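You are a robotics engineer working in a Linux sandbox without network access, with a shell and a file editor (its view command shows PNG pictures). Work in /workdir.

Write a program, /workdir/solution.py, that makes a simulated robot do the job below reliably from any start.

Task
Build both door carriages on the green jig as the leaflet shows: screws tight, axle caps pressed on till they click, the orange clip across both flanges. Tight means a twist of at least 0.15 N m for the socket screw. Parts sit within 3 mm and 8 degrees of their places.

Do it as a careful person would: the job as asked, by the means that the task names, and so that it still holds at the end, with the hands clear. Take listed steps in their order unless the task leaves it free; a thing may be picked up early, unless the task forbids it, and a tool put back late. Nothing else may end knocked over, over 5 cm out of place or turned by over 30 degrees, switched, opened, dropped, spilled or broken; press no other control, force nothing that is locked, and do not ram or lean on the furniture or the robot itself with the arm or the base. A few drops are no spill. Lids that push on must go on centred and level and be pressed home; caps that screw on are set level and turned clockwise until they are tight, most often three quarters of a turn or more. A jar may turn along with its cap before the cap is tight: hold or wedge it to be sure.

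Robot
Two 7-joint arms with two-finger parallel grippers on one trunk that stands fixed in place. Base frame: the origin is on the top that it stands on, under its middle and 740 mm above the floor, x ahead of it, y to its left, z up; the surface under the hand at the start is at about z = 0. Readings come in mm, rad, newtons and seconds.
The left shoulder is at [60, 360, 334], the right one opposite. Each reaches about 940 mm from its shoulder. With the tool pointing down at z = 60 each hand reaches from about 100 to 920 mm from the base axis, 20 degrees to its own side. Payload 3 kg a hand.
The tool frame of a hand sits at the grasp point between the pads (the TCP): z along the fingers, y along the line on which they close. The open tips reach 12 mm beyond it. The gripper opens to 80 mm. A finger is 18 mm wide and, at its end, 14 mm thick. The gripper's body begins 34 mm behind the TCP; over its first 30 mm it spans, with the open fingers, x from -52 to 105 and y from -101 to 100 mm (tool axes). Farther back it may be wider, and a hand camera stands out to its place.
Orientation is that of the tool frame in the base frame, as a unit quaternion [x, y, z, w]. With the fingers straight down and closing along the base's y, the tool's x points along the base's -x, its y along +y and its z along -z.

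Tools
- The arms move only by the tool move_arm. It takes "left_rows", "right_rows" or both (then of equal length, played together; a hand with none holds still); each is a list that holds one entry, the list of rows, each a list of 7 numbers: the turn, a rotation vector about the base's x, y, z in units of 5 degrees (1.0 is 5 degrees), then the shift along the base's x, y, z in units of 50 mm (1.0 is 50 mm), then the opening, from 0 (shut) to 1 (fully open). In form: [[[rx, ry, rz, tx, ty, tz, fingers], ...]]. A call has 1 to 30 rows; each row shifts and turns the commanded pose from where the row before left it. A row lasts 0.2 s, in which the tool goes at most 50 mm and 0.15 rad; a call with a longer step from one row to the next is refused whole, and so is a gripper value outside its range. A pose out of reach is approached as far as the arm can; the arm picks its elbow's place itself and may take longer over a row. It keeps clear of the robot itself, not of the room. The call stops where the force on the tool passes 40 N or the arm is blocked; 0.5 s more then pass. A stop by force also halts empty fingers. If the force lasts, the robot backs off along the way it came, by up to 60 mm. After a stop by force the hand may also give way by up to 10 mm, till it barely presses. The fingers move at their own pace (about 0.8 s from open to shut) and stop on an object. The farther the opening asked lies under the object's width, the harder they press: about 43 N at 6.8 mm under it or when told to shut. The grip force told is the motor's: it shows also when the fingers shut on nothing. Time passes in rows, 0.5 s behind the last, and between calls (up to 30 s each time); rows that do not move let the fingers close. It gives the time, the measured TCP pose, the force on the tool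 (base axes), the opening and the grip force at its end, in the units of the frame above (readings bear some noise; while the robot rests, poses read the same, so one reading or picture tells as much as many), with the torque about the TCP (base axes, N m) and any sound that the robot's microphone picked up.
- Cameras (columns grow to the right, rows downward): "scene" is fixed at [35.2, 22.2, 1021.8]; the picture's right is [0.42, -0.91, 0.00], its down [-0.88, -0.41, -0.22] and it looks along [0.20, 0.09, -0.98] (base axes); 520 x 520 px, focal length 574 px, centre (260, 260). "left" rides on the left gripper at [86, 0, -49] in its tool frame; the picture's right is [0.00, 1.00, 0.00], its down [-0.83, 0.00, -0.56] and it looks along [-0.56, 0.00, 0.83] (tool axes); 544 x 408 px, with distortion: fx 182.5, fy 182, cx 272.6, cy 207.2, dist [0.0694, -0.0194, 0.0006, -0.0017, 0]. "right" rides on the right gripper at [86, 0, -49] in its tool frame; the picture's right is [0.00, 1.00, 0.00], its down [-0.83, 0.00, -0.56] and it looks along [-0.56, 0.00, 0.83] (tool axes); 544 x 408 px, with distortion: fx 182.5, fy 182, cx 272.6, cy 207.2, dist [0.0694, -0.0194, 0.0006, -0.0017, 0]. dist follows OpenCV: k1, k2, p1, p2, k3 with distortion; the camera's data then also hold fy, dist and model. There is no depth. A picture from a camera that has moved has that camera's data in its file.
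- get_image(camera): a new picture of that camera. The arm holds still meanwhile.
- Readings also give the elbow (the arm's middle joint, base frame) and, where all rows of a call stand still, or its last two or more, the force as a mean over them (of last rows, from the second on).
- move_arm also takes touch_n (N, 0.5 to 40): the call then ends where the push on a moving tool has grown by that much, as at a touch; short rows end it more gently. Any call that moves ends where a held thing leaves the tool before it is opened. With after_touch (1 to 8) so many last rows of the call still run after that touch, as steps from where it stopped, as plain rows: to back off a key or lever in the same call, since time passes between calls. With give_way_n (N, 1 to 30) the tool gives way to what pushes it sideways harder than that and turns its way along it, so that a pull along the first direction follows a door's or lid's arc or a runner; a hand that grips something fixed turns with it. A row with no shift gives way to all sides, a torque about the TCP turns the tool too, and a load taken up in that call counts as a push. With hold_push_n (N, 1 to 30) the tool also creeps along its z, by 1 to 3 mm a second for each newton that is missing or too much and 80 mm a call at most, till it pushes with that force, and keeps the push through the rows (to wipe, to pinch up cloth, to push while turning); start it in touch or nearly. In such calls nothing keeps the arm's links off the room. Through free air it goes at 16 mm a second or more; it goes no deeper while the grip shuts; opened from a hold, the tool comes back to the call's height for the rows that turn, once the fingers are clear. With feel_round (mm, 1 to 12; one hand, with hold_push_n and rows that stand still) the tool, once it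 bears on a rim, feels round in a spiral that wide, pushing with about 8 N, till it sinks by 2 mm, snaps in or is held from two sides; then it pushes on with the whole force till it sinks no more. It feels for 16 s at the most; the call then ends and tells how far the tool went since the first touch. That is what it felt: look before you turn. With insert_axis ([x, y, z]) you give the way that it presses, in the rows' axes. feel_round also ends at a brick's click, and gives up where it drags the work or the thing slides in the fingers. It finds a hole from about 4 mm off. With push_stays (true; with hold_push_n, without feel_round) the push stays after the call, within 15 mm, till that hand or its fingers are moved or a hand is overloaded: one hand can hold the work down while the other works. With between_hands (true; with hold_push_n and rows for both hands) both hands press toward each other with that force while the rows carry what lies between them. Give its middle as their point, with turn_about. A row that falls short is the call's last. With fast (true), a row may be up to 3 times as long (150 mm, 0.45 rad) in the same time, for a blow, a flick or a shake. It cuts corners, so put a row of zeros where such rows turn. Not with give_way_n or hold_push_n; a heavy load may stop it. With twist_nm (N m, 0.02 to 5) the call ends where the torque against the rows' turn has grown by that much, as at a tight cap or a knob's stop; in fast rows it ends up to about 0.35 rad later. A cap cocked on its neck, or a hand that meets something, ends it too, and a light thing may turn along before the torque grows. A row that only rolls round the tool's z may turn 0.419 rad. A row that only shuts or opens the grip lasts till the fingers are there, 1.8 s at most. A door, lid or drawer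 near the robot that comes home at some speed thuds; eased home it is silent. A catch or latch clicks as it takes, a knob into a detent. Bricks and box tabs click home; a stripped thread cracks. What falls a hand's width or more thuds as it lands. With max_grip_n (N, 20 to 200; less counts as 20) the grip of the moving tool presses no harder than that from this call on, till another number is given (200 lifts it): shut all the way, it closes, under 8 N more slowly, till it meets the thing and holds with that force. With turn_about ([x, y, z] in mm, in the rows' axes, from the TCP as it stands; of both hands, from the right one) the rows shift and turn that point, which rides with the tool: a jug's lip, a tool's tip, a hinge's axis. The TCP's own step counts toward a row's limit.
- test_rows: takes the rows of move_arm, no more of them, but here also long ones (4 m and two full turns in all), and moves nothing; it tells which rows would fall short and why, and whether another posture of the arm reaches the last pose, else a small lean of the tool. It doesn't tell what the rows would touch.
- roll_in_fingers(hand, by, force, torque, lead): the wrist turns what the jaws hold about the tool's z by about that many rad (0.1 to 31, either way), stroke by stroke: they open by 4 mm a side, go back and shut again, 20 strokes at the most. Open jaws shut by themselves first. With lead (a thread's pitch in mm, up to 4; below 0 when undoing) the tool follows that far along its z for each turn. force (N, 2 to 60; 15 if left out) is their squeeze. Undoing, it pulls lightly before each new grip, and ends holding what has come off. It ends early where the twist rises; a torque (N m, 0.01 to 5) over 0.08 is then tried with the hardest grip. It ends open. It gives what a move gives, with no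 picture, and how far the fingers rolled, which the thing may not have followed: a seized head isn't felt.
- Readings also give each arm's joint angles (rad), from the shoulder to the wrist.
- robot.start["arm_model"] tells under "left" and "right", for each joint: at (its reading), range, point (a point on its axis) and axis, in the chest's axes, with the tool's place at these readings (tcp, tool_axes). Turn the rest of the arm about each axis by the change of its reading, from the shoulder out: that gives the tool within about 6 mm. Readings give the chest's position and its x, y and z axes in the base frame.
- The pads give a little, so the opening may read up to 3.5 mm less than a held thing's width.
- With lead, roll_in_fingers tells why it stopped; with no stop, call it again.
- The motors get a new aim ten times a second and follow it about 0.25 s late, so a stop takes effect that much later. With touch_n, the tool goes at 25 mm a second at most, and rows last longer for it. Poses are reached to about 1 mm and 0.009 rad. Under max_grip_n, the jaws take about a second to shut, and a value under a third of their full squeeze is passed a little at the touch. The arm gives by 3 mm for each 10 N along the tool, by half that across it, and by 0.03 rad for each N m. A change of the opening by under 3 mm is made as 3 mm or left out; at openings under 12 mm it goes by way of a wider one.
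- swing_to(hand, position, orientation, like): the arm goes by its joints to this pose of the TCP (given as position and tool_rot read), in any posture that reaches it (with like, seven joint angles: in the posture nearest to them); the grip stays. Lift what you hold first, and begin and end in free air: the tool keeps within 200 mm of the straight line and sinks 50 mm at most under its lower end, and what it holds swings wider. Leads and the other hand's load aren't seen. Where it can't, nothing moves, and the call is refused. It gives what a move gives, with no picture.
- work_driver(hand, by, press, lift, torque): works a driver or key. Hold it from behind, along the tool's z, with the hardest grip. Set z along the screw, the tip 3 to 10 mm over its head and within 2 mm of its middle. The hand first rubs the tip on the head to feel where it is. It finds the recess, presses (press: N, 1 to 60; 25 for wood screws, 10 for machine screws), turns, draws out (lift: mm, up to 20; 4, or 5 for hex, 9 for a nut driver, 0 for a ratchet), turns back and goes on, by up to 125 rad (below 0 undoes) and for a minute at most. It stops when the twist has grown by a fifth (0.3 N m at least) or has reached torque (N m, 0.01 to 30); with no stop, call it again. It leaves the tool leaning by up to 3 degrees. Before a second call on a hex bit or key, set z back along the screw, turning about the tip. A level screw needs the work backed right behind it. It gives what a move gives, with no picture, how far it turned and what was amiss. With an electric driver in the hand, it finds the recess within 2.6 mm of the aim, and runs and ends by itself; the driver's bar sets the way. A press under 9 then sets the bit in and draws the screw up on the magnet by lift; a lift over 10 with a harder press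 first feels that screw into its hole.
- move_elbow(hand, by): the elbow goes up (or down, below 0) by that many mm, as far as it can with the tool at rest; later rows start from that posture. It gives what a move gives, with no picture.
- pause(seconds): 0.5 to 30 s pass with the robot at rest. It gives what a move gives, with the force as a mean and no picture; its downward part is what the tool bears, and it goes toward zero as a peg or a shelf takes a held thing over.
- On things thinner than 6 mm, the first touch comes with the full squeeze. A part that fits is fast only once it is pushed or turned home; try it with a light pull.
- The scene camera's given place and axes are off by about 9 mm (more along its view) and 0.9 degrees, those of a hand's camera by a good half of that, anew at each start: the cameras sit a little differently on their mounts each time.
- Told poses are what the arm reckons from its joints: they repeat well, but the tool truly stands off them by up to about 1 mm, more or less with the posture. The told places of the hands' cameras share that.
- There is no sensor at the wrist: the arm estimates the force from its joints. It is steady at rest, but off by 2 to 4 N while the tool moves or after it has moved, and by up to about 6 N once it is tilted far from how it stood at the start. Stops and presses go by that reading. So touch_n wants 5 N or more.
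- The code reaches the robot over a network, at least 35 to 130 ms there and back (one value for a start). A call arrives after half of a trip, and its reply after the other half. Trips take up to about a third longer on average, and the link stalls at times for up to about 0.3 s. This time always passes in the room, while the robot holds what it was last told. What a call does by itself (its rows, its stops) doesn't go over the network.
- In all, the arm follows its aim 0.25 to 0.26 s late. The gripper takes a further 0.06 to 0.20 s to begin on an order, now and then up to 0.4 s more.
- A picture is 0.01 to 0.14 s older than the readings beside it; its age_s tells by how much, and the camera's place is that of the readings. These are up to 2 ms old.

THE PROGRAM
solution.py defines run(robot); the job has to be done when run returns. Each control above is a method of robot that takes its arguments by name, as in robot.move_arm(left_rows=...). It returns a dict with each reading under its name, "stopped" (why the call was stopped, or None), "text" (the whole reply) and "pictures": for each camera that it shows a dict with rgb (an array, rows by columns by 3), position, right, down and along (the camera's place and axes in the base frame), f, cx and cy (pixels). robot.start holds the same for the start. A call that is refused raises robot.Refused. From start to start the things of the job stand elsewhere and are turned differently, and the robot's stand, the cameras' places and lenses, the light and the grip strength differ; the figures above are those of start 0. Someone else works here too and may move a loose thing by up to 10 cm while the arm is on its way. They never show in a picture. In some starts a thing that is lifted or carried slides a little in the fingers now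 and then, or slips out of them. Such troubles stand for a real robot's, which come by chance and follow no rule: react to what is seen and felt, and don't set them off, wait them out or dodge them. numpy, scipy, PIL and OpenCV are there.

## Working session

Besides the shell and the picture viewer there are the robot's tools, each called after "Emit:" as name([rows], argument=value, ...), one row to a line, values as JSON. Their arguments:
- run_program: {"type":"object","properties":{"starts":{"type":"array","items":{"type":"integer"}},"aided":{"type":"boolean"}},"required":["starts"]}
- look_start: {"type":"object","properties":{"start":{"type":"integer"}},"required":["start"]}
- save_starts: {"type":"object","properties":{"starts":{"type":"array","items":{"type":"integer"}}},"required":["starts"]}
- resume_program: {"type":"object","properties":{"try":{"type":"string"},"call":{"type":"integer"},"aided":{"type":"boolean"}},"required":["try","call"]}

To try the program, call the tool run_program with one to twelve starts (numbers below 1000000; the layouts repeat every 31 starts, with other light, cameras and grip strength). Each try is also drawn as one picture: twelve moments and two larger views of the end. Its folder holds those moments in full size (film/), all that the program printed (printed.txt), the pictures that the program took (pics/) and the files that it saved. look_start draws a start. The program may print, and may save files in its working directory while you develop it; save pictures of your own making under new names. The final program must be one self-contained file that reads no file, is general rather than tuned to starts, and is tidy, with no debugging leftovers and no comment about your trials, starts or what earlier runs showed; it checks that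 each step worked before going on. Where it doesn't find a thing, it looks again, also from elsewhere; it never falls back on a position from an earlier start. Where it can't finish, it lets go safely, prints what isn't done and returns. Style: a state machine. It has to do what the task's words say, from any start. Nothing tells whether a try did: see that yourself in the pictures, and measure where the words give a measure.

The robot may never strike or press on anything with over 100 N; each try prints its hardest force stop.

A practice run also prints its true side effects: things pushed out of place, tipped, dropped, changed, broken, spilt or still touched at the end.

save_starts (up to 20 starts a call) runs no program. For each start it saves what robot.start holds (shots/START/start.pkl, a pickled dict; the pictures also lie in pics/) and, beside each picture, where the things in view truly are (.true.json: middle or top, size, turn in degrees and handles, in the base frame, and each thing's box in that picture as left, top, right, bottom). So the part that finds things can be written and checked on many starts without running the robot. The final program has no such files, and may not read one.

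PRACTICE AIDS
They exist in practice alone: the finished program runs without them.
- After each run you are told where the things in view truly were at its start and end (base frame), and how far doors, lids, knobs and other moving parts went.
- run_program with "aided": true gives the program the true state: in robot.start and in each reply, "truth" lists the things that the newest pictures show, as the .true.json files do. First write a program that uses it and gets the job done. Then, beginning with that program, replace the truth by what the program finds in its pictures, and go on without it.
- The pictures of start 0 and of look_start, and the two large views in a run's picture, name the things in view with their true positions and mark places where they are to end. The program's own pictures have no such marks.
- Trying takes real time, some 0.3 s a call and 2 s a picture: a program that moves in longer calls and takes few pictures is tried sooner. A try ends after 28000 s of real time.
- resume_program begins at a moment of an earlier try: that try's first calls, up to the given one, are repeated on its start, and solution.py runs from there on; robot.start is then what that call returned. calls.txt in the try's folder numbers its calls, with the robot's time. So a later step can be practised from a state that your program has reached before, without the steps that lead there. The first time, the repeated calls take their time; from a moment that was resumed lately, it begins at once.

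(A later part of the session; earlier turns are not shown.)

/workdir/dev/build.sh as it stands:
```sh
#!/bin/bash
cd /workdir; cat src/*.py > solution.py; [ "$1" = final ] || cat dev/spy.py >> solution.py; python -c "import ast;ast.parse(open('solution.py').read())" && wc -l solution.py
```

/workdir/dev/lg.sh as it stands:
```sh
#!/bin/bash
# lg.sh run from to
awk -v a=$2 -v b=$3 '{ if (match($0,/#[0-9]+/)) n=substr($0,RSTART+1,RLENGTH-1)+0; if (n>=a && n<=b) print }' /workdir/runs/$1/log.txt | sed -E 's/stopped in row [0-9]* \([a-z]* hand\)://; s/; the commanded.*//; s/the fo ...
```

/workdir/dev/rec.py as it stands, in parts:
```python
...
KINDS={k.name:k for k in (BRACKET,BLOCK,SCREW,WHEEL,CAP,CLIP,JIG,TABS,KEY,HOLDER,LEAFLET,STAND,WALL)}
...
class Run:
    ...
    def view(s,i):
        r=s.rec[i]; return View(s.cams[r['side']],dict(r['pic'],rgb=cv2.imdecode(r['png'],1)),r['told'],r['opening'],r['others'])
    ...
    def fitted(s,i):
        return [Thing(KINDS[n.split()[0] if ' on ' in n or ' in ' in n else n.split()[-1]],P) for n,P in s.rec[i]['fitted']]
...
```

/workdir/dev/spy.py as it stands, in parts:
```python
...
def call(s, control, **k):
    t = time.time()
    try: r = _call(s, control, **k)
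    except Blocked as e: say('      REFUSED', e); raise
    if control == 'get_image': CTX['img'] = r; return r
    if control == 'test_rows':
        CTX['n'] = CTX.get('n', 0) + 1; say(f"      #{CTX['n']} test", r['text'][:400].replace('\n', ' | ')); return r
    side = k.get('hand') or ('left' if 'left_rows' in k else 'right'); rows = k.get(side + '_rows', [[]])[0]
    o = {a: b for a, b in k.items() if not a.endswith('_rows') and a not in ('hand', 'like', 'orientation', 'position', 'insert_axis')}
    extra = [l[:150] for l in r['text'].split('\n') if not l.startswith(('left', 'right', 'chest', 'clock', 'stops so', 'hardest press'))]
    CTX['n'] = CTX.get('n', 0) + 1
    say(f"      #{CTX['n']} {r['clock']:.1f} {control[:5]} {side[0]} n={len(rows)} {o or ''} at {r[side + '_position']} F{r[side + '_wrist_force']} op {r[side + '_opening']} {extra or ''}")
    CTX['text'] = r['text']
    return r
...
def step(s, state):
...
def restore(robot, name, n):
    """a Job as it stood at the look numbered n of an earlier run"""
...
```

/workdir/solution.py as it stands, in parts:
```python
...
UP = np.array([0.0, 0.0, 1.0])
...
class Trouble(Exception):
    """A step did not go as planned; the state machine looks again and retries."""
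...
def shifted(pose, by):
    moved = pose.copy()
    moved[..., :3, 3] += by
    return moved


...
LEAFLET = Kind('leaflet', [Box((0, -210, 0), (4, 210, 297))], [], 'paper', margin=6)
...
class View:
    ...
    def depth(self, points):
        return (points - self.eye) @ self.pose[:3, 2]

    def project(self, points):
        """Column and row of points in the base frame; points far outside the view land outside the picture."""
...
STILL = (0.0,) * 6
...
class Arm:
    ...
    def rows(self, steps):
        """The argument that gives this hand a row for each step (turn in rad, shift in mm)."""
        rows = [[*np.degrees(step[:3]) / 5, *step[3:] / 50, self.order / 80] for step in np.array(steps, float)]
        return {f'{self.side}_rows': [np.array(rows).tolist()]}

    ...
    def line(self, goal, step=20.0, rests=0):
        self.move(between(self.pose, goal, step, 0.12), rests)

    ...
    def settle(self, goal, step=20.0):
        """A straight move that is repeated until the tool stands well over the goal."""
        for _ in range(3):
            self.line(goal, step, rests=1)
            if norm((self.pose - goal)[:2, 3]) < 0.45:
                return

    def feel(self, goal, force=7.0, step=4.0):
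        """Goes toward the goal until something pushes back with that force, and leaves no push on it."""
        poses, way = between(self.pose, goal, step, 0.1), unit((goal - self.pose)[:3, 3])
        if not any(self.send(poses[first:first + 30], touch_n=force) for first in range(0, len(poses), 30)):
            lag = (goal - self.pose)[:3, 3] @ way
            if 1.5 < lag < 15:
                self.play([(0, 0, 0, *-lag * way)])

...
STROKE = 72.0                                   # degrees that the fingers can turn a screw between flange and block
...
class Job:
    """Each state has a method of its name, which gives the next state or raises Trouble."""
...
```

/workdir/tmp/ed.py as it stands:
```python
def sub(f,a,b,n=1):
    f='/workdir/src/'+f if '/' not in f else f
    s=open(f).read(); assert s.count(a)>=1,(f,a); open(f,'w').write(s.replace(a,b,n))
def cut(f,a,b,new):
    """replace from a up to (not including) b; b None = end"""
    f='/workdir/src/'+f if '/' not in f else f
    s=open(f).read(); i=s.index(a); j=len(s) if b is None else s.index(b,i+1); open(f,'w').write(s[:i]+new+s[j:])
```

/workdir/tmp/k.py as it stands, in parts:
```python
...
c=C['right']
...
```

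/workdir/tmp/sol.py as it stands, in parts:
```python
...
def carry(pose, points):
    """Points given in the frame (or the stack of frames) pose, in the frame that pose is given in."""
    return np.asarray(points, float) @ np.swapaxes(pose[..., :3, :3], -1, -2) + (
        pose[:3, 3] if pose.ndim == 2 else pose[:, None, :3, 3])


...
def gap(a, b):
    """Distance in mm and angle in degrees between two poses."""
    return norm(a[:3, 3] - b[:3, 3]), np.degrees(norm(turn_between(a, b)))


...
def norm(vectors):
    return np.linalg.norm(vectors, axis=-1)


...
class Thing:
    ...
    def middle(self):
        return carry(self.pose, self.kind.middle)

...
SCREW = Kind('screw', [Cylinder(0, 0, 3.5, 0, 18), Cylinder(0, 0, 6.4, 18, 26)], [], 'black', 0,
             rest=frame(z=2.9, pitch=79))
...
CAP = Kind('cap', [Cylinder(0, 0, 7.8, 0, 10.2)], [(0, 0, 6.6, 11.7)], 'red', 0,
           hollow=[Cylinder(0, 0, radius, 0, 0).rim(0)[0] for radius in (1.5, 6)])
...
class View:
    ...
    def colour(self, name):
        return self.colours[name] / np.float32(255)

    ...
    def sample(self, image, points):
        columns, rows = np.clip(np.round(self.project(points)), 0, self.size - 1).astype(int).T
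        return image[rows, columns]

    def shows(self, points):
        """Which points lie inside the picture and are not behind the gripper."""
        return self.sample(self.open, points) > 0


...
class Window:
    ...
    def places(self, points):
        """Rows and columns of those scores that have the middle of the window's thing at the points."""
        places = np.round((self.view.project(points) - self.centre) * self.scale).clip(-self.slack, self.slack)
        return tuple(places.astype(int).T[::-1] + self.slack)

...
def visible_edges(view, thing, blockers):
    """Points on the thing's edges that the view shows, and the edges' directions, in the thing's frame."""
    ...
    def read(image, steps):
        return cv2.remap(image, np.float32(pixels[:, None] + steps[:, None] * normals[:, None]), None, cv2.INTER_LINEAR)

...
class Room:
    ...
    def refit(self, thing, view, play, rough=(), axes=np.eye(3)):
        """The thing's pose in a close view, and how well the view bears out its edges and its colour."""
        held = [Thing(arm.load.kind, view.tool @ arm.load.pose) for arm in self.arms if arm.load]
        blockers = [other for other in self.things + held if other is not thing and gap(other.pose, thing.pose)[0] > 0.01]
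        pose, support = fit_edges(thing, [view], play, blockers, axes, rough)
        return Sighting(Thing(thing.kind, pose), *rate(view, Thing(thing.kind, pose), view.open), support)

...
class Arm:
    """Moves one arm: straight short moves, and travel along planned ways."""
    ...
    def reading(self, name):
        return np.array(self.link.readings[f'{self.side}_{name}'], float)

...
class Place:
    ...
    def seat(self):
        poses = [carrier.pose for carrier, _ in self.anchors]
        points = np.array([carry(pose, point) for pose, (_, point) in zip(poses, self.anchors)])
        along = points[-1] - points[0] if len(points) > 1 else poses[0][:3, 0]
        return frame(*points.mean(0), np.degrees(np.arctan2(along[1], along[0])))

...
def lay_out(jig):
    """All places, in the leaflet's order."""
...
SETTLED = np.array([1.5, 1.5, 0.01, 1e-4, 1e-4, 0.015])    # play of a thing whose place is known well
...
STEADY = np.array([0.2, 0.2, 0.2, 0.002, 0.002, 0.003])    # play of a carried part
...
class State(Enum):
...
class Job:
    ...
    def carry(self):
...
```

```bash
cd /workdir; cat > tmp/t24.py <<'E'
import sys; sys.path.insert(0,'/workdir/dev')
from rec import *
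from collections import defaultdict
D=defaultdict(list)
for name in ['032_start2','032_start3','032_start4','032_start7','032_start11','033_start5','033_start6','033_start1']:
    R=Run(name)
    for i,r in enumerate(R.rec):
        if r['state'] not in('CHECK','REVIEW','INSPECT','TIGHTEN') or r['load']: continue
        room,arms=R.room(i); places=lay_out(room.jig); F=dict(r['fitted']); room.fitted=[]
        for p in places:
            if p.name in F: p.part=Thing(p.kind,F[p.name]); room.fitted.append(p.part)
        v=None
        for k,p in enumerate(places):
            if not all(c.part for c,_ in p.anchors): continue
            if p.kind is CAP and not places[k-4].part: continue
            cur=r['state']=='CHECK' and p.name==r['place']
            th=p.part or Thing(p.kind,p.seat)
            if v is None: v=R.view(i)
            if norm(th.middle-v.eye)>190 or not v.shows(th.middle[None])[0]: continue
            if r['state']=='INSPECT' and p.name==r['place']: continue
            s=room.refit(th,v,SETTLED)
            pts,_=visible_edges(v,th,[t for t in room.things if t is not th])
            top=th.kind.solids[1 if th.kind is SCREW else 0]; c=top.corners.mean(0)
            inner=carry(s.thing.pose,c+(pts-c)*0.8); fill=v.sample(v.colour(th.kind.colour),inner).mean() if len(pts) else 0
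            D[p.kind.name,'cur' if cur else 'full' if p.part else 'empty'].append((s.support,s.outline,fill,gap(s.thing.pose,th.pose)[0],len(pts)))
np.set_printoptions(precision=2)
for k in sorted(D):
    a=np.array(D[k]); print(k,len(a),'sup',np.percentile(a[:,0],[0,5,50,95,100]),'out',np.percentile(a[:,1],[0,50,100]),'fill',np.percentile(a[:,2],[0,5,50,95,100]),'gap',a[:,3].max().round(1))
pickle.dump(dict(D),open('tmp/seat.pkl','wb'))
E
python tmp/t24.py
```

```text
('block', 'cur') 16 sup [0.58 0.62 0.73 0.79 0.82] out [0.75 0.89 0.92] fill [1. 1. 1. 1. 1.] gap 1.4
('block', 'empty') 2 sup [0.04 0.04 0.08 0.12 0.13] out [-0.17 -0.12 -0.07] fill [0. 0. 0. 0. 0.] gap 0.6
('block', 'full') 185 sup [0.16 0.35 0.58 0.73 0.87] out [0.45 0.8  0.94] fill [0.77 0.86 0.98 1.   1.  ] gap 2.8
('bracket', 'cur') 16 sup [0.54 0.56 0.68 0.75 0.78] out [0.73 0.82 0.87] fill [0.95 0.95 0.96 0.98 0.98] gap 1.1
('bracket', 'empty') 1 sup [0.06 0.06 0.06 0.06 0.06] out [-0.09 -0.09 -0.09] fill [0.02 0.02 0.02 0.02 0.02] gap 0.4
('bracket', 'full') 198 sup [0.37 0.43 0.56 0.66 0.76] out [0.1  0.6  0.89] fill [0.48 0.64 0.81 0.95 0.98] gap 1.8
('cap', 'cur') 32 sup [0.62 0.64 0.71 0.74 0.76] out [0.76 0.82 0.89] fill [1. 1. 1. 1. 1.] gap 2.8
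('cap', 'empty') 65 sup [0.11 0.17 0.31 0.59 0.93] out [-0.22  0.    0.  ] fill [0. 0. 0. 0. 0.] gap 3.0
('cap', 'full') 71 sup [0.38 0.42 0.64 0.75 0.81] out [0.68 0.84 0.92] fill [0.97 0.99 1.   1.   1.  ] gap 3.2
('clip', 'cur') 8 sup [0.76 0.76 0.8  0.91 0.93] out [0.74 0.8  0.83] fill [0.99 1.   1.   1.   1.  ] gap 1.0
('clip', 'empty') 100 sup [0.02 0.05 0.15 0.24 0.4 ] out [-0.18 -0.01  0.05] fill [0.   0.   0.   0.   0.06] gap 2.5
('clip', 'full') 11 sup [0.64 0.64 0.75 0.84 0.84] out [0.56 0.74 0.85] fill [0.76 0.79 0.94 0.99 1.  ] gap 1.0
('screw', 'cur') 16 sup [0.47 0.48 0.59 0.71 0.71] out [0.4  0.41 0.47] fill [0.74 0.8  0.94 0.97 0.97] gap 2.1
('screw', 'empty') 1 sup [0.08 0.08 0.08 0.08 0.08] out [0.01 0.01 0.01] fill [0.03 0.03 0.03 0.03 0.03] gap 0.4
('screw', 'full') 147 sup [0.13 0.28 0.76 0.86 0.97] out [-0.01  0.39  0.67] fill [0.14 0.27 0.55 0.83 0.97] gap 2.3
('wheel', 'cur') 31 sup [0.48 0.52 0.59 0.68 0.71] out [0.25 0.36 0.58] fill [0.97 0.98 1.   1.   1.  ] gap 1.3
('wheel', 'empty') 220 sup [0.02 0.03 0.08 0.13 0.2 ] out [-0.04  0.17  0.56] fill [0.5  0.64 0.93 1.   1.  ] gap 2.7
('wheel', 'full') 178 sup [0.33 0.42 0.55 0.76 0.83] out [-0.18  0.13  0.63] fill [0.7  0.74 0.87 1.   1.  ] gap 2.0
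```

```bash
cd /workdir; for s in 1 5 6 9; do awk '/^== /{if(t)print FILENAME, n, k; t=($2=="TIGHTEN"); n=0; k=""} t&&/twist_nm/{n++; k=k (/by the amount asked/?"T":".")}' runs/033_start$s/log.txt; done; dev/lg.sh 033_start1 500 575 | grep -v "op 1[89]" | cut -c1-120 | head -60; cat > tmp/t25.py <<'E'
import sys; sys.path.insert(0,'/workdir/dev')
from rec import *
import re
from collections import defaultdict
D=defaultdict(list)
for name in ['032_start2','032_start3','032_start4','032_start7','032_start11','033_start5','033_start6','033_start1','033_start9','033_start10']:
    R=Run(name)
    for i,r in enumerate(R.rec[:-1]):
        if r['state']!='PICK' or not R.rec[i+1]['load']: continue
        room,arms=R.room(i); v=R.view(i); n,P=R.rec[i+1]['load']; th=Thing(KINDS[n],v.tool@P)
        s=room.refit(th,v,STEADY); pts,_=visible_edges(v,th,room.things)
        top=th.kind.solids[1 if th.kind is SCREW else 0]; c=top.corners.mean(0)
        fill=v.sample(v.colour(th.kind.colour),carry(s.thing.pose,c+(pts-c)*0.8)).mean()
        D[n].append((s.support,s.outline,fill,len(pts)))
        if s.support<0.35 or fill<0.5: print(name,r['n'],n,np.round(D[n][-1],2).tolist())
np.set_printoptions(precision=2)
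for k in sorted(D):
    a=np.array(D[k]); print(k,len(a),*[np.percentile(a[:,j],[0,5,50,100]) for j in range(4)])
E
python tmp/t25.py
```

```text
runs/033_start1/log.txt 20 .................TTT
runs/033_start1/log.txt 34 .T.........T....TT.T..TT.T.T.T..TT
runs/033_start1/log.txt 12 ..T....T.TTT
runs/033_start5/log.txt 23 ................TT..TTT
runs/033_start5/log.txt 27 ................T.TT.TT.TTT
runs/033_start6/log.txt 18 ...............TTT
runs/033_start6/log.txt 21 ..................TTT
runs/033_start9/log.txt 19 ................TTT
runs/033_start9/log.txt 19 ................TTT
 #501 771.5 l n=1  at [309.9,-194.6,53] F[-1.5,0.6,-2] op 10.9 
 #502 772.9 l n=4 {'twist_nm': 0.23} at [309.8,-195.4,53.4] F[-1.5,1.4,0.7] op 11.5 
 #505 776.5 l n=1  at [309.8,-194.5,53] F[-1.3,1,-0.4] op 10.9 
 #506 777.4 l n=4 {'twist_nm': 0.23} at [309.5,-194.7,53.1] F[-2.3,2.3,-0.8] op 11.2 [' TWIST
 #509 780.8 l n=1  at [309.9,-194.4,53] F[-2.4,2.1,-2.5] op 10.9 
 #510 781.8 l n=4 {'twist_nm': 0.23} at [309.6,-194.7,53.1] F[-1.4,2.9,-0.2] op 11.5 [' TWIST
 #514 785.9 l n=1  at [311,-194.3,52.6] F[-1.6,1.6,-1.9] op 10.9 
 #515 787.3 l n=4 {'twist_nm': 0.17} at [310.6,-194.9,52.9] F[-1.7,-0.9,-1.7] op 11.5 
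 #518 791.5 l n=1  at [310.5,-194.6,52.7] F[-3.2,2.8,-1.5] op 10.9 
 #519 793.4 l n=4 {'twist_nm': 0.17} at [310.9,-195.2,53.1] F[-1.9,1.1,-0.9] op 10.6 [' TWIST
 #523 798.1 l n=1  at [310.2,-194.9,52.1] F[-1.4,0.9,-0.3] op 10.9 
 #524 799.5 l n=4 {'twist_nm': 0.17} at [310.5,-195.5,52.4] F[-1.2,-2.1,-1.3] op 11.5 
 #528 804.2 l n=1  at [309.9,-194.8,53] F[-1.7,0.8,-1.6] op 10.9 
 #529 805.2 l n=4 {'twist_nm': 0.17} at [309.8,-194.8,53] F[-0.3,1.4,-2.4] op 11.5 [' TWIST
 #533 809.6 l n=1  at [310.4,-194.2,52.6] F[-3.6,3.1,-0.5] op 10.9 
 #534 811.4 l n=4 {'twist_nm': 0.17} at [310.1,-194.9,53] F[-2.4,-0.6,-1.7] op 11.5 
 #537 815.0 l n=1  at [310.4,-194.3,52.6] F[-1.5,2.2,-2] op 10.9 
 #538 815.9 l n=4 {'twist_nm': 0.17} at [310.8,-194.1,52.6] F[-0.6,1.2,-2.1] op 10.9 [' TWIST
 #541 818.7 l n=1  at [310.8,-193.9,52.5] F[-1.9,0.3,-2.1] op 10.6 
 #542 820.5 l n=4 {'twist_nm': 0.17} at [309.8,-194.7,52.8] F[-1.4,-1,-1.3] op 11.5 
 #545 824.0 l n=1  at [310.1,-194.5,52.7] F[-2.3,1.1,-0.9] op 10.6 
 #546 825.8 l n=4 {'twist_nm': 0.17} at [309.7,-194.7,53] F[-3,-2,-2.8] op 11.5 
 #549 829.2 l n=1  at [310.7,-193.7,52.6] F[0,1.8,-1.1] op 10.6 
 #550 830.2 l n=4 {'twist_nm': 0.17} at [310.2,-194.2,52.6] F[-0.7,-0.6,-1.4] op 11.2 [' TWIST
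 #553 833.8 l n=1  at [309.8,-194.2,52.4] F[-1.3,1,-1.7] op 10.6 
 #554 834.7 l n=4 {'twist_nm': 0.17} at [309.5,-194.7,52.5] F[-1.6,1.9,-0.9] op 10.9 [' TWIST
 !! TROUBLE the screw in the block on the right bracket did not get tight
== RECOVER screw in the block on the right bracket #557
== CHOOSE screw in the block on the right bracket #558
== TIGHTEN screw in the block on the right bracket #558
 #563 849.6 l n=1  at [310.6,-194.5,52.6] F[-2.7,3.1,-0.9] op 10.6 
 #564 851.5 l n=4 {'twist_nm': 0.23} at [310.1,-195.3,52.7] F[-0.5,-0.1,-1.5] op 11.5 
 #567 855.5 l n=1  at [310,-194.9,52.5] F[-3.6,3.4,-0.5] op 10.6 
 #568 857.3 l n=4 {'twist_nm': 0.23} at [310.7,-195.5,52.7] F[0.1,-1.7,-2.3] op 11.5 
 #571 860.7 l n=1  at [310.7,-194.5,51.8] F[-3.1,1.9,-1.4] op 10.6 
 #572 862.7 l n=4 {'twist_nm': 0.23} at [310.9,-195.2,52.3] F[-0.6,0.8,-2.2] op 10.6 [' TWIST
 #575 866.4 l n=1  at [310.2,-194.6,52.2] F[-0.8,0.7,-2.2] op 10.6 
032_start3 442 wheel [0.31, 0.58, 0.64, 107.0]
032_start3 608 cap [0.26, 0.84, 0.99, 37.0]
032_start4 435 wheel [0.25, 0.54, 0.64, 104.0]
032_start11 521 wheel [0.34, 0.62, 0.66, 106.0]
033_start5 844 cap [0.49, 0.24, 0.48, 34.0]
033_start6 80 bracket [0.2, 0.66, 0.91, 244.0]
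033_start6 502 screw [0.3, 0.58, 1.0, 46.0]
033_start6 699 wheel [0.35, 0.6, 0.67, 106.0]
033_start6 733 wheel [0.31, 0.72, 0.77, 105.0]
033_start1 247 screw [0.33, 0.6, 1.0, 47.0]
033_start1 372 screw [0.3, 0.81, 0.98, 48.0]
033_start1 696 wheel [0.34, 0.66, 0.71, 106.0]
033_start1 798 cap [0.28, 0.83, 0.95, 34.0]
033_start9 85 bracket [0.07, 0.58, 0.98, 280.0]
033_start9 267 screw [0.16, -0.14, 0.68, 8.0]
033_start9 553 wheel [0.33, 0.82, 0.87, 107.0]
033_start9 595 wheel [0.3, 0.57, 0.63, 108.0]
033_start9 611 wheel [0.34, 0.56, 0.6, 106.0]
033_start10 479 screw [0.02, 0.46, 0.78, 15.0]
block 23 [0.46 0.5  0.66 0.77] [0.69 0.85 0.89 0.98] [0.95 1.   1.   1.  ] [45. 47. 77. 82.]
bracket 30 [0.07 0.3  0.53 0.69] [0.36 0.61 0.74 0.91] [0.59 0.88 0.91 0.98] [190.  220.8 287.5 321. ]
cap 50 [0.26 0.36 0.5  0.84] [0.24 0.44 0.86 0.93] [0.48 0.69 0.99 1.  ] [19.   32.45 36.   45.  ]
clip 8 [0.6  0.61 0.75 0.83] [0.68 0.7  0.8  0.91] [0.84 0.88 1.   1.  ] [33.   34.05 37.   40.  ]
screw 42 [0.02 0.3  0.55 0.81] [-0.14  0.34  0.61  0.81] [0.68 0.88 0.99 1.  ] [ 8.  15.1 43.  53. ]
wheel 39 [0.25 0.31 0.41 0.75] [0.5  0.56 0.74 0.88] [0.53 0.63 0.79 0.93] [ 59.   94.6 106.  109. ]
```

```bash
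cd /workdir; grep -n "== TIGHTEN" runs/033_start1/log.txt; python - <<'E'
exec(open('/workdir/tmp/ed.py').read())
sub('/workdir/dev/spy.py',"op {r[side + '_opening']} {extra or ''}","op {r[side + '_opening']} {CTX['state'] == 'TIGHTEN' and 'T%s g%s' % (r[side + '_wrist_torque'], r[side + '_finger_force']) or ''} {extra or ''}")
E
cat > tmp/x6.py <<'E'

def _run(robot):
    n = 409
    j = restore(robot, '033_start1', n); arm = j.arms[1]; j.arm = j.room.working = arm
    roll0, grip0 = Arm.roll, Arm.grip; T = lambda a: a.reading('wrist_torque')[2]; row = []
    def roll(a, d, **o):
        t0 = T(a); p = a.pose; r = roll0(a, d, **o)
        if o: row[:] = [f"{'T' if r else '.'} turned {gap(p, a.pose)[1]:.0f} g {a.reading('finger_force')} before {t0:.3f} after {T(a):.3f}"]
        return r
    def grip(a, o):
        grip0(a, o)
        if o == 19 and row: print(row[0], f'open {T(a):.3f}')
    Arm.roll, Arm.grip = roll, grip
    j.step(State.TIGHTEN)
E
dev/lg.sh 033_start1 402 414 | cut -c1-120
```

```text
437:== TIGHTEN screw in the block on the left bracket #275
600:== TIGHTEN screw in the block on the right bracket #410
753:== TIGHTEN screw in the block on the right bracket #558
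 #402 638.3 l n=3  at [319.4,-195.1,65.9] F[2.1,0.3,-0.7] op 11.8 
== FIT screw in the block on the right bracket #402
 #403 look l [83]
 refit screw ['STEADY'] moved [0,0.1,-0.2] turn [0,0,0] sup 0.57 out 0.65 shown 0.74 -> [310.9,-195.7,52] -179.8 TRUE d=
 refit screw ['SLID'] moved [0,0.1,-0.4] turn [0,0,0] sup 0.62 out 0.65 shown 0.74 -> [310.9,-195.7,51.8] -179.8 TRUE d=
 refit block ['SETTLED'] moved [1.7,0.2,0] turn [0,0,0] sup 0.43 out 0.84 shown 1.00 -> [325.9,-195.2,33] -89.5 TRUE d=[
 #404 639.5 l n=2  at [321.1,-195.3,66.8] F[1.6,0.9,-1.7] op 11.8 
 #405 641.1 l n=9 {'touch_n': 7} at [321.5,-195.8,61.9] F[2.6,0.5,-0.7] op 11.8 [" TOUCH
 #406 647.0 l n=3 {'hold_push_n': 8,'feel_round': 4} at [317.6,-193.7,51.1] F[1.4,1.6,0.9] op 11.5 ['the left tool went 
 #407 647.8 l n=1 {'touch_n': 7} at [317.5,-193.7,51] F[0.8,2.1,2.6] op 11.5 
 #408 648.8 l n=1  at [318,-194.1,50.9] F[1.3,1.9,4.8] op 19.3 
 #409 650.6 l n=6  at [330.6,-193.8,87.7] F[1.5,0.6,-1.9] op 19.6 
== CHECK screw in the block on the right bracket #409
 #410 look l [84]
 refit screw ['SETTLED'] moved [-0.4,0.2,0] turn [0,0,0] sup 0.48 out 0.40 shown 1.00 -> [312,-195.2,35] -89.5 TRUE d=[-
== CHOOSE screw in the block on the right bracket #410
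== TIGHTEN screw in the block on the right bracket #410
 #411 653.6 l n=11  at [311.7,-194.4,87.3] F[0.2,0.8,-0.4] op 19.6 
 #412 look l [85]
 refit screw ['SETTLED'] moved [-0.7,0.2,0] turn [0,0,0] sup 0.69 out 0.33 shown 1.00 -> [311.3,-195,35] -89.5 TRUE d=[-
 #413 655.8 l n=7  at [310.6,-195,66.7] F[-0.8,1.5,-0.7] op 19.6 
 #414 657.2 l n=4 {'touch_n': 9} at [310.4,-194.2,52.8] F[0,0.6,-1] op 19.6 
```

```bash
cd /workdir; cat runs/03[23]_start*/log.txt | awk '/^== /{st=$2; k=($3=="left"||$3=="right")?$4:$3; if(st=="FIT")n[k]++} /feel_round/{f[k]++; if(k=="screw"||k=="block"){match($0,/first touch: \[[^]]*\]/); s[k]=s[k] substr($0,RSTART+12,RLENGTH-12)}} END{for(k in n)print k,n[k],f[k],s[k]}'; sed -i 's/n = 409/n = 410/' tmp/x6.py; dev/build.sh; cat tmp/x6.py >> solution.py
```

```text
clip 9  
cap 39 39 
wheel 39 6 
block 22 9  [-0.6, -1.4, 0.0] [0.0, -1.2, 0.1] [-1.6, 0.8, 0.0] [0.0, -0.6, -7.0] [-1.7, -0.1, 0.1] [-1.6, -1.2, 0.1] [-1.7, 0.8, 0.3] [-0.3, -0.5, 0.1]
bracket 22 7 
screw 22 5  [-3.8, 2.0, -10.7] [-1.3, 2.3, -2.0] [1.2, -2.3, -1.5] [2.3, 1.1, -2.0] [-7.3, 1.9, -6.4]
2431 solution.py
```

Emit:
resume_program(try="033_start1", call=410)

```text
start 1: the program ran to its end; ended at 834 s after 148 calls; force stops 0; side effects: none; picture: runs/036_start1/film.png
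truly, at the start (base frame, mm): roller bracket middle [132.0, 63.0, 13.0], turned -21.0 degrees; anti-jump block middle [220.0, -495.0, 11.0], turned -79.0 degrees; door wheel middle [258.0, 81.0, 6.0], turned -119.0 degrees; door wheel middle [372.0, 73.0, 6.0], turned -142.0 degrees; roller bracket middle [444.0, -85.0, 13.0], turned -129.0 degrees; anti-jump block middle [270.0, -358.0, 11.0], turned -4.0 degrees; door wheel middle [494.0, 172.0, 6.0], turned 83.0 degrees; door wheel middle [463.0, 430.0, 6.0], turned 15.0 degrees; pair clip middle [140.0, -171.0, 9.0], turned 23.0 degrees; socket screw middle [145.0, -163.0, 22.0], turned 146.0 degrees; axle cap middle [447.0, -272.0, 6.0], turned 112.0 degrees; axle cap middle [221.0, -289.0, 6.0], turned -40.0 degrees; socket screw middle [491.0, -210.0, 6.0], turned -14.0 degrees; axle cap middle [416.0, -208.0, 6.0], turned 98.0 degrees; axle cap middle [550.0, -401.0, 6.0], turned 174.0 degrees; leaflet middle [638.0, -69.0, 133.0], turned -93.0 degrees
truly, at the end (base frame, mm): roller bracket middle [316.0, -195.0, 31.0], turned -91.0 degrees; anti-jump block middle [324.0, -195.0, 33.0], turned -91.0 degrees; door wheel middle [258.0, 81.0, 6.0], turned -119.0 degrees; roller bracket middle [316.0, -45.0, 31.0], turned -91.0 degrees; anti-jump block middle [323.0, -46.0, 33.0], turned -91.0 degrees; door wheel middle [494.0, 172.0, 6.0], turned 83.0 degrees; door wheel middle [463.0, 430.0, 6.0], turned 15.0 degrees; pair clip middle [140.0, -171.0, 9.0], turned 23.0 degrees; socket screw middle [310.0, -195.0, 31.0], turned -48.0 degrees; axle cap middle [447.0, -272.0, 6.0], turned 112.0 degrees; axle cap middle [221.0, -289.0, 6.0], turned -40.0 degrees; socket screw middle [310.0, -45.0, 31.0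], turned 140.0 degrees; axle cap middle [416.0, -208.0, 6.0], turned 98.0 degrees; axle cap middle [550.0, -401.0, 6.0], turned 174.0 degrees; hex key middle [324.0, -535.0, 54.0], turned -89.0 degrees; screw holder middle [324.0, -485.0, 16.0], turned -89.0 degrees
. turned 72 g 40.3 before 0.220 after 0.010 open 0.150
. turned 72 g 39.9 before 0.060 after 0.230 open 0.110
. turned 72 g 39.9 before 0.110 after 0.120 open 0.100
T turned 16 g 39.9 before -0.180 after 0.180 open 0.180
. turned 73 g 40.0 before 0.210 after 0.170 open 0.100
. turned 72 g 39.8 before -0.080 after 0.080 open 0.040
. turned 72 g 39.3 before 0.040 after -0.010 open -0.010
. turned 72 g 39.8 before 0.060 after 0.100 open 0.110
. turned 73 g 40.0 before 0.150 after 0.120 open 0.120
. turned 73 g 39.8 before 0.280 after 0.040 open 0.090
. turned 72 g 40.1 before 0.080 after 0.060 open 0.110
. turned 72 g 40.2 before 0.040 after 0.010 open -0.040
. turned 72 g 40.9 before 0.000 after 0.190 open 0.170
. turned 72 g 39.8 before 0.080 after 0.130 open 0.080
. turned 72 g 40.6 before 0.170 after 0.020 open 0.090
. turned 72 g 40.3 before 0.090 after 0.090 open 0.090
. turned 72 g 40.1 before 0.150 after 0.150 open 0.040
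. turned 72 g 40.4 before 0.210 after 0.370 open 0.190
. turned 73 g 40.6 before 0.240 after 0.270 open 0.190
T turned 53 g 40.2 before 0.040 after 0.090 open 0.060
T turned 58 g 40.2 before 0.070 after 0.590 open 0.290
. turned 73 g 39.8 before 0.120 after 0.160 open 0.020
T turned 4 g 39.8 before 0.170 after 0.270 open 0.070
. turned 72 g 40.0 before 0.240 after 0.190 open 0.110
. turned 73 g 40.0 before 0.310 after 0.120 open 0.000
. turned 72 g 39.9 before 0.330 after 0.320 open 0.150
T turned 4 g 39.9 before 0.070 after 0.230 open 0.040
. turned 72 g 39.7 before 0.230 after 0.280 open 0.090
T turned 5 g 40.5 before 0.100 after 0.160 open 0.090
T turned 4 g 40.3 before 0.150 after 0.390 open 0.200
. turned 72 g 40.0 before 0.310 after 0.170 open 0.060
T turned 0 g 39.8 before 0.160 after 0.390 open 0.060
T turned 12 g 39.9 before 0.110 after 0.080 open 0.080
. turned 72 g 40.2 before 0.340 after 0.330 open 0.190
clock 834 real 264 cpu 1 calls 558 stage 0 search 0 inspect 0 shove 0 approach 0
#558 TIGHTEN screw: the screw in the block on the right bracket did not get tight
```

```bash
cd /workdir; ls pics tmp/*.png | head -40; cat > tmp/x6.py <<'E'

def _run(robot):
    j = restore(robot, '033_start1', 410); arm = j.arms[1]; j.arm = j.room.working = arm
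    T = lambda r: r['left_wrist_torque'][2]
    def yaw():
        o = robot.get_image(camera='left'); c = [t for t in o['truth'] if t['name'] == 'socket screw' and t['centre'][1] < -150]
        return c and (c[0]['yaw'], c[0]['centre'][2])
    def mean(s=3): return T(robot.pause(seconds=s))
    def wind(j, start):
        arm.settle(shifted(start, 14 * UP)); arm.feel(start, 9)
        print('pause3', [mean() for _ in range(6)]); print('pause1', [mean(1) for _ in range(6)]); print('rows', [T(robot.move_arm(**arm.rows([STILL] * 8))) for _ in range(6)])
        print(robot.pause(seconds=2)['text'])
        print('yaw', yaw())
        for k in range(14):
            arm.grip(0); arm.roll(STROKE); arm.grip(19); arm.roll(-STROKE)
            if gap(arm.pose, start)[0] > 1: arm.line(start)
        print('yaw', yaw())
        for k in range(3):
            z = mean(); arm.grip(0); out = [f'zero {z:.2f} shut {mean():.2f}']
            for s in range(9):
                arm.roll(8); t = mean(); out.append(f'{t:.2f}/{yaw()[0]:.0f}')
            arm.grip(19); out.append(f'open {mean():.2f} {yaw()}'); arm.roll(-STROKE); print(*out)
        raise Trouble('x')
    Job.wind = wind
    j.step(State.TIGHTEN)
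E
dev/build.sh; cat tmp/x6.py >> solution.py
python - <<'E'
import sys; sys.path.insert(0,'/workdir/dev')
from rec import *
R=Run('033_start5'); L=[Thing(LEAFLET,P) for n,P in R.d['fixtures'] if n=='leaflet'][0]
g=np.dstack(np.meshgrid(np.arange(297,0,-1/3),np.arange(210,-210,-1/3),indexing='ij')); P=carry(L.pose,np.dstack([0*g[...,0],g[...,1],g[...,0]]).reshape(-1,3)).reshape(*g.shape[:2],3)
best=np.zeros(g.shape[:2]); im=np.zeros((*g.shape[:2],3),np.uint8)
for i,r in enumerate(R.rec):
    v=R.view(i)
    if v.depth(L.middle)<50: continue
    px=v.project(P[::8,::8]).astype(np.float32); J=np.abs(np.cross(np.gradient(px,axis=0),np.gradient(px,axis=1)))*cv2.remap(v.open,px,None,0)*(v.depth(P[::8,::8])>60)
    J=cv2.resize(J,g.shape[1::-1]); m=J>best
    if m.any(): w=cv2.remap(v.rgb,v.project(P).astype(np.float32),None,cv2.INTER_CUBIC); im[m]=w[m]; best[m]=J[m]
cv2.imwrite('tmp/a.png',im[...,::-1])
E
```

```text
tmp/a.png
tmp/b.png
tmp/m0.png
tmp/m1.png
tmp/m2.png

pics:
2431 solution.py<stdin>:9: DeprecationWarning: Arrays of 2-dimensional vectors are deprecated. Use arrays of 3-dimensional vectors instead. (deprecated in NumPy 2.0)
```

Emit:
resume_program(try="033_start1", call=410, aided=true)

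```text
start 1: the program ran to its end; ended at 947 s after 187 calls; force stops 0; side effects: none; picture: runs/037_start1/film.png
truly, at the start (base frame, mm): roller bracket middle [132.0, 63.0, 13.0], turned -21.0 degrees; anti-jump block middle [220.0, -495.0, 11.0], turned -79.0 degrees; door wheel middle [258.0, 81.0, 6.0], turned -119.0 degrees; door wheel middle [372.0, 73.0, 6.0], turned -142.0 degrees; roller bracket middle [444.0, -85.0, 13.0], turned -129.0 degrees; anti-jump block middle [270.0, -358.0, 11.0], turned -4.0 degrees; door wheel middle [494.0, 172.0, 6.0], turned 83.0 degrees; door wheel middle [463.0, 430.0, 6.0], turned 15.0 degrees; pair clip middle [140.0, -171.0, 9.0], turned 23.0 degrees; socket screw middle [145.0, -163.0, 22.0], turned 146.0 degrees; axle cap middle [447.0, -272.0, 6.0], turned 112.0 degrees; axle cap middle [221.0, -289.0, 6.0], turned -40.0 degrees; socket screw middle [491.0, -210.0, 6.0], turned -14.0 degrees; axle cap middle [416.0, -208.0, 6.0], turned 98.0 degrees; axle cap middle [550.0, -401.0, 6.0], turned 174.0 degrees; leaflet middle [638.0, -69.0, 133.0], turned -93.0 degrees
truly, at the end (base frame, mm): roller bracket middle [316.0, -195.0, 31.0], turned -91.0 degrees; anti-jump block middle [324.0, -195.0, 33.0], turned -90.0 degrees; door wheel middle [258.0, 81.0, 6.0], turned -119.0 degrees; door wheel middle [372.0, 73.0, 6.0], turned -142.0 degrees; roller bracket middle [316.0, -45.0, 31.0], turned -91.0 degrees; anti-jump block middle [323.0, -46.0, 33.0], turned -91.0 degrees; door wheel middle [494.0, 172.0, 6.0], turned 83.0 degrees; door wheel middle [463.0, 430.0, 6.0], turned 15.0 degrees; pair clip middle [140.0, -171.0, 9.0], turned 23.0 degrees; socket screw middle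 [310.0, -195.0, 31.0], turned -43.0 degrees; axle cap middle [221.0, -289.0, 6.0], turned -40.0 degrees; socket screw middle [310.0, -45.0, 31.0], turned 140.0 degrees; axle cap middle [416.0, -208.0, 6.0], turned 98.0 degrees; axle cap middle [550.0, -401.0, 6.0], turned 174.0 degrees; hex key middle [324.0, -535.0, 54.0], turned -89.0 degrees; screw holder middle [324.0, -485.0, 16.0], turned -89.0 degrees
pause3 [0.19, 0.2, 0.2, 0.21, 0.21, 0.21]
pause1 [0.21, 0.2, 0.2, 0.21, 0.2, 0.21]
rows [0.2, 0.2, 0.21, 0.21, 0.21, 0.21]
clock: 705.5
left_position: [310.0, -194.3, 52.9]
left_tool_rot: [0.951, 0.31, -0.004, -0.002]
left_wrist_force: [-0.3, 2.6, -1.4]
left_mean force: [-0.41, 2.54, -1.5]
left_wrist_torque: [-0.36, -0.15, 0.21]
left_opening: 19.6
left_finger_force: 0.2
left_joint angles: [1.084, 0.616, 0.061, 1.974, -0.056, 0.557, -1.328]
left_elbow: [172.9, 136.9, 543.8]
right_position: [245.0, -654.6, 269.6]
right_tool_rot: [0.484, 0.875, 0.002, 0.0]
right_wrist_force: [0.2, -2.8, -1.9]
right_mean force: [0.29, -2.83, -1.89]
right_wrist_torque: [0.36, 0.12, 0.0]
right_opening: 18.5
right_finger_force: 0.1
right_joint angles: [-1.014, -0.546, 0.003, 2.777, 0.005, 0.913, -0.005]
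right_elbow: [11.0, -280.1, 646.9]
chest position: [-0.1, 0.1, 334.0]
chest axes: [[1.0, 0.0, 0.0], [0.0, 1.0, 0.0], [0.0, 0.0, 1.0]]
yaw (-20.0, 35.0)
yaw (115.0, 32.0)
zero 0.15 shut 0.18 0.13/120 0.15/112 0.18/104 0.12/95 -0.01/88 0.19/79 0.12/71 0.20/63 0.11/55 open 0.02 (55.0, 31.0)
zero 0.16 shut 0.16 0.11/59 0.09/51 0.20/43 0.10/35 0.29/27 0.05/19 -0.03/11 0.02/3 -0.04/-5 open -0.06 (-5.0, 31.0)
zero 0.11 shut 0.13 0.11/-1 0.04/-9 0.12/-17 0.11/-25 0.07/-32 0.11/-38 0.17/-43 0.16/-43 0.16/-44 open 0.05 (-43.0, 31.0)
clock 947 real 446 cpu 1 calls 510 stage 0 search 0 inspect 0 shove 0 approach 0
#510 TIGHTEN screw: x
```

View /workdir/tmp/a.png

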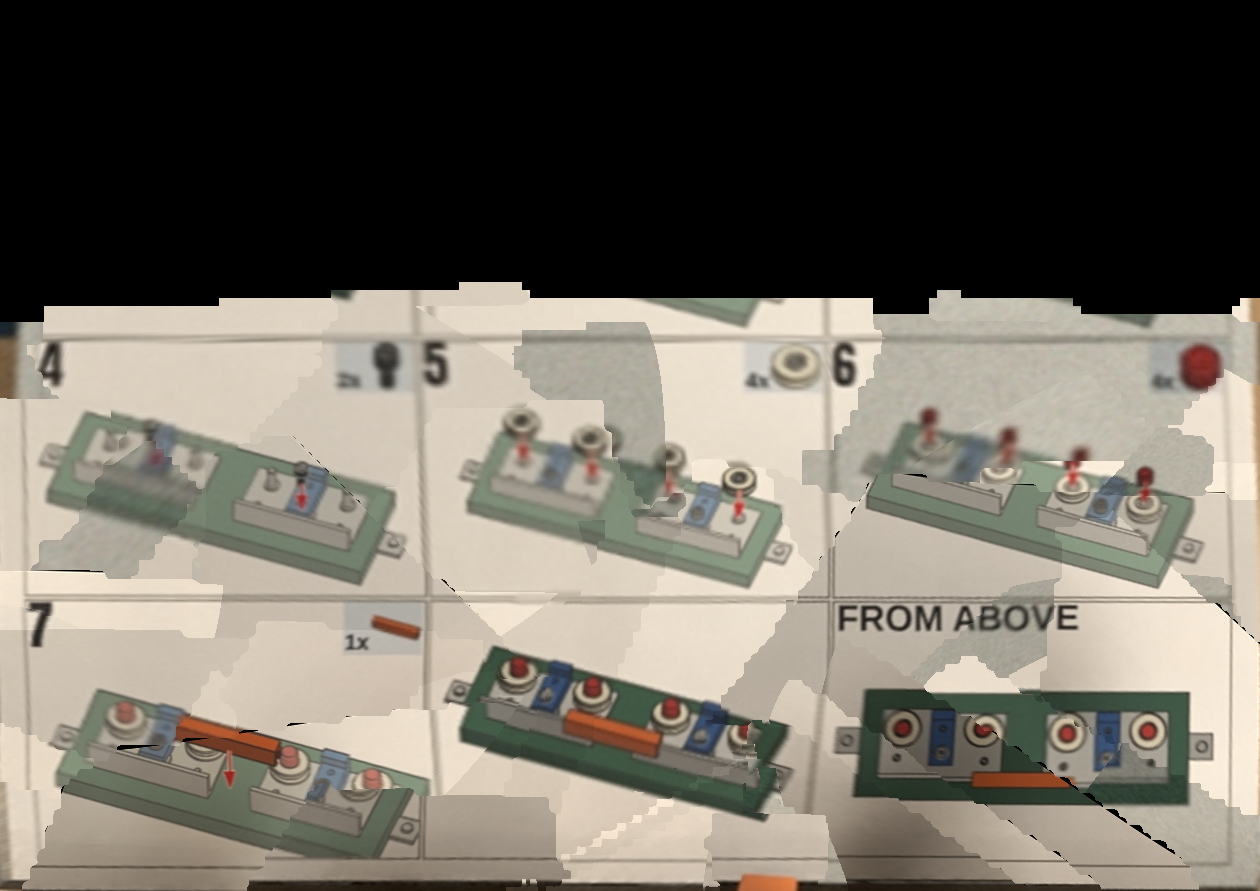

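```bash
cd /workdir; grep -l "roll_in_fingers\|work_driver" runs/*/calls.txt; for f in $(grep -l "roll_in_fingers\|work_driver" runs/*/calls.txt); do d=$(dirname $f); echo "== $d"; cut -c1-260 $d/printed.txt | tail -32; done | head -130
```

```text
runs/014_start31/calls.txt
== runs/014_start31
right_joint angles: [0.953, 0.253, 0.096, 2.662, -0.073, 0.223, -0.499]
right_elbow: [146.0, -226.2, 619.0]
chest position: [-0.1, 0.1, 334.0]
chest axes: [[1.0, 0.0, 0.0], [0.0, 1.0, 0.0], [0.0, 0.0, 1.0]]
stops so far: 1, the hardest at 40 N
fingers rolled: 15.184
strokes: 6
stopped: the grip shut on nothing
{'stopped': 'the grip shut on nothing', 'clock': 155.3, 'stops so far': '1, the hardest at 40 N', 'fingers rolled': 15.184, 'strokes': 6, 'pictures': {}}
    TRUE socket screw [260.0, 5.0, 32.0] 63.0 0 [19.0, 45.0]
 157.6 roll: aim [260.3   3.5  57.7] at [260.3, 3.5, 57.7] dR [0. 0. 0.] F [1.0, 1.2, -1.7] T [0.0, -0.02, 0.06] op 0.0 7.0 ['fingers rolled: 0.0', 'strokes: 0', 'stopped: the jaws are shut, and hold nothing']
ft_opening: 79.9
left_finger_force: 0.0
left_joint angles: [-0.342, -0.724, 0.033, 2.766, 0.026, 1.1, -0.328]
left_elbow: [-78.0, 307.9, 625.1]
right_position: [260.3, 3.5, 57.7]
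right_tool_rot: [0.723, -0.691, -0.004, -0.002]
right_wrist_force: [1.0, 1.2, -1.7]
right_mean force: [0.95, 1.2, -1.63]
right_wrist_torque: [0.0, -0.02, 0.06]
right_opening: 0.0
right_finger_force: 7.0
right_joint angles: [0.953, 0.253, 0.096, 2.66, -0.073, 0.223, -0.499]
right_elbow: [146.0, -226.2, 619.0]
chest position: [-0.1, 0.1, 334.0]
chest axes: [[1.0, 0.0, 0.0], [0.0, 1.0, 0.0], [0.0, 0.0, 1.0]]
stops so far: 1, the hardest at 40 N
fingers rolled: 0.0
strokes: 0
stopped: the jaws are shut, and hold nothing
{'stopped': 'the jaws are shut, and hold nothing', 'clock': 157.6, 'stops so far': '1, the hardest at 40 N', 'fingers rolled': 0.0, 'strokes': 0, 'pictures': {}}
    TRUE socket screw [260.0, 5.0, 32.0] 63.0 0 [19.0, 45.0]
```

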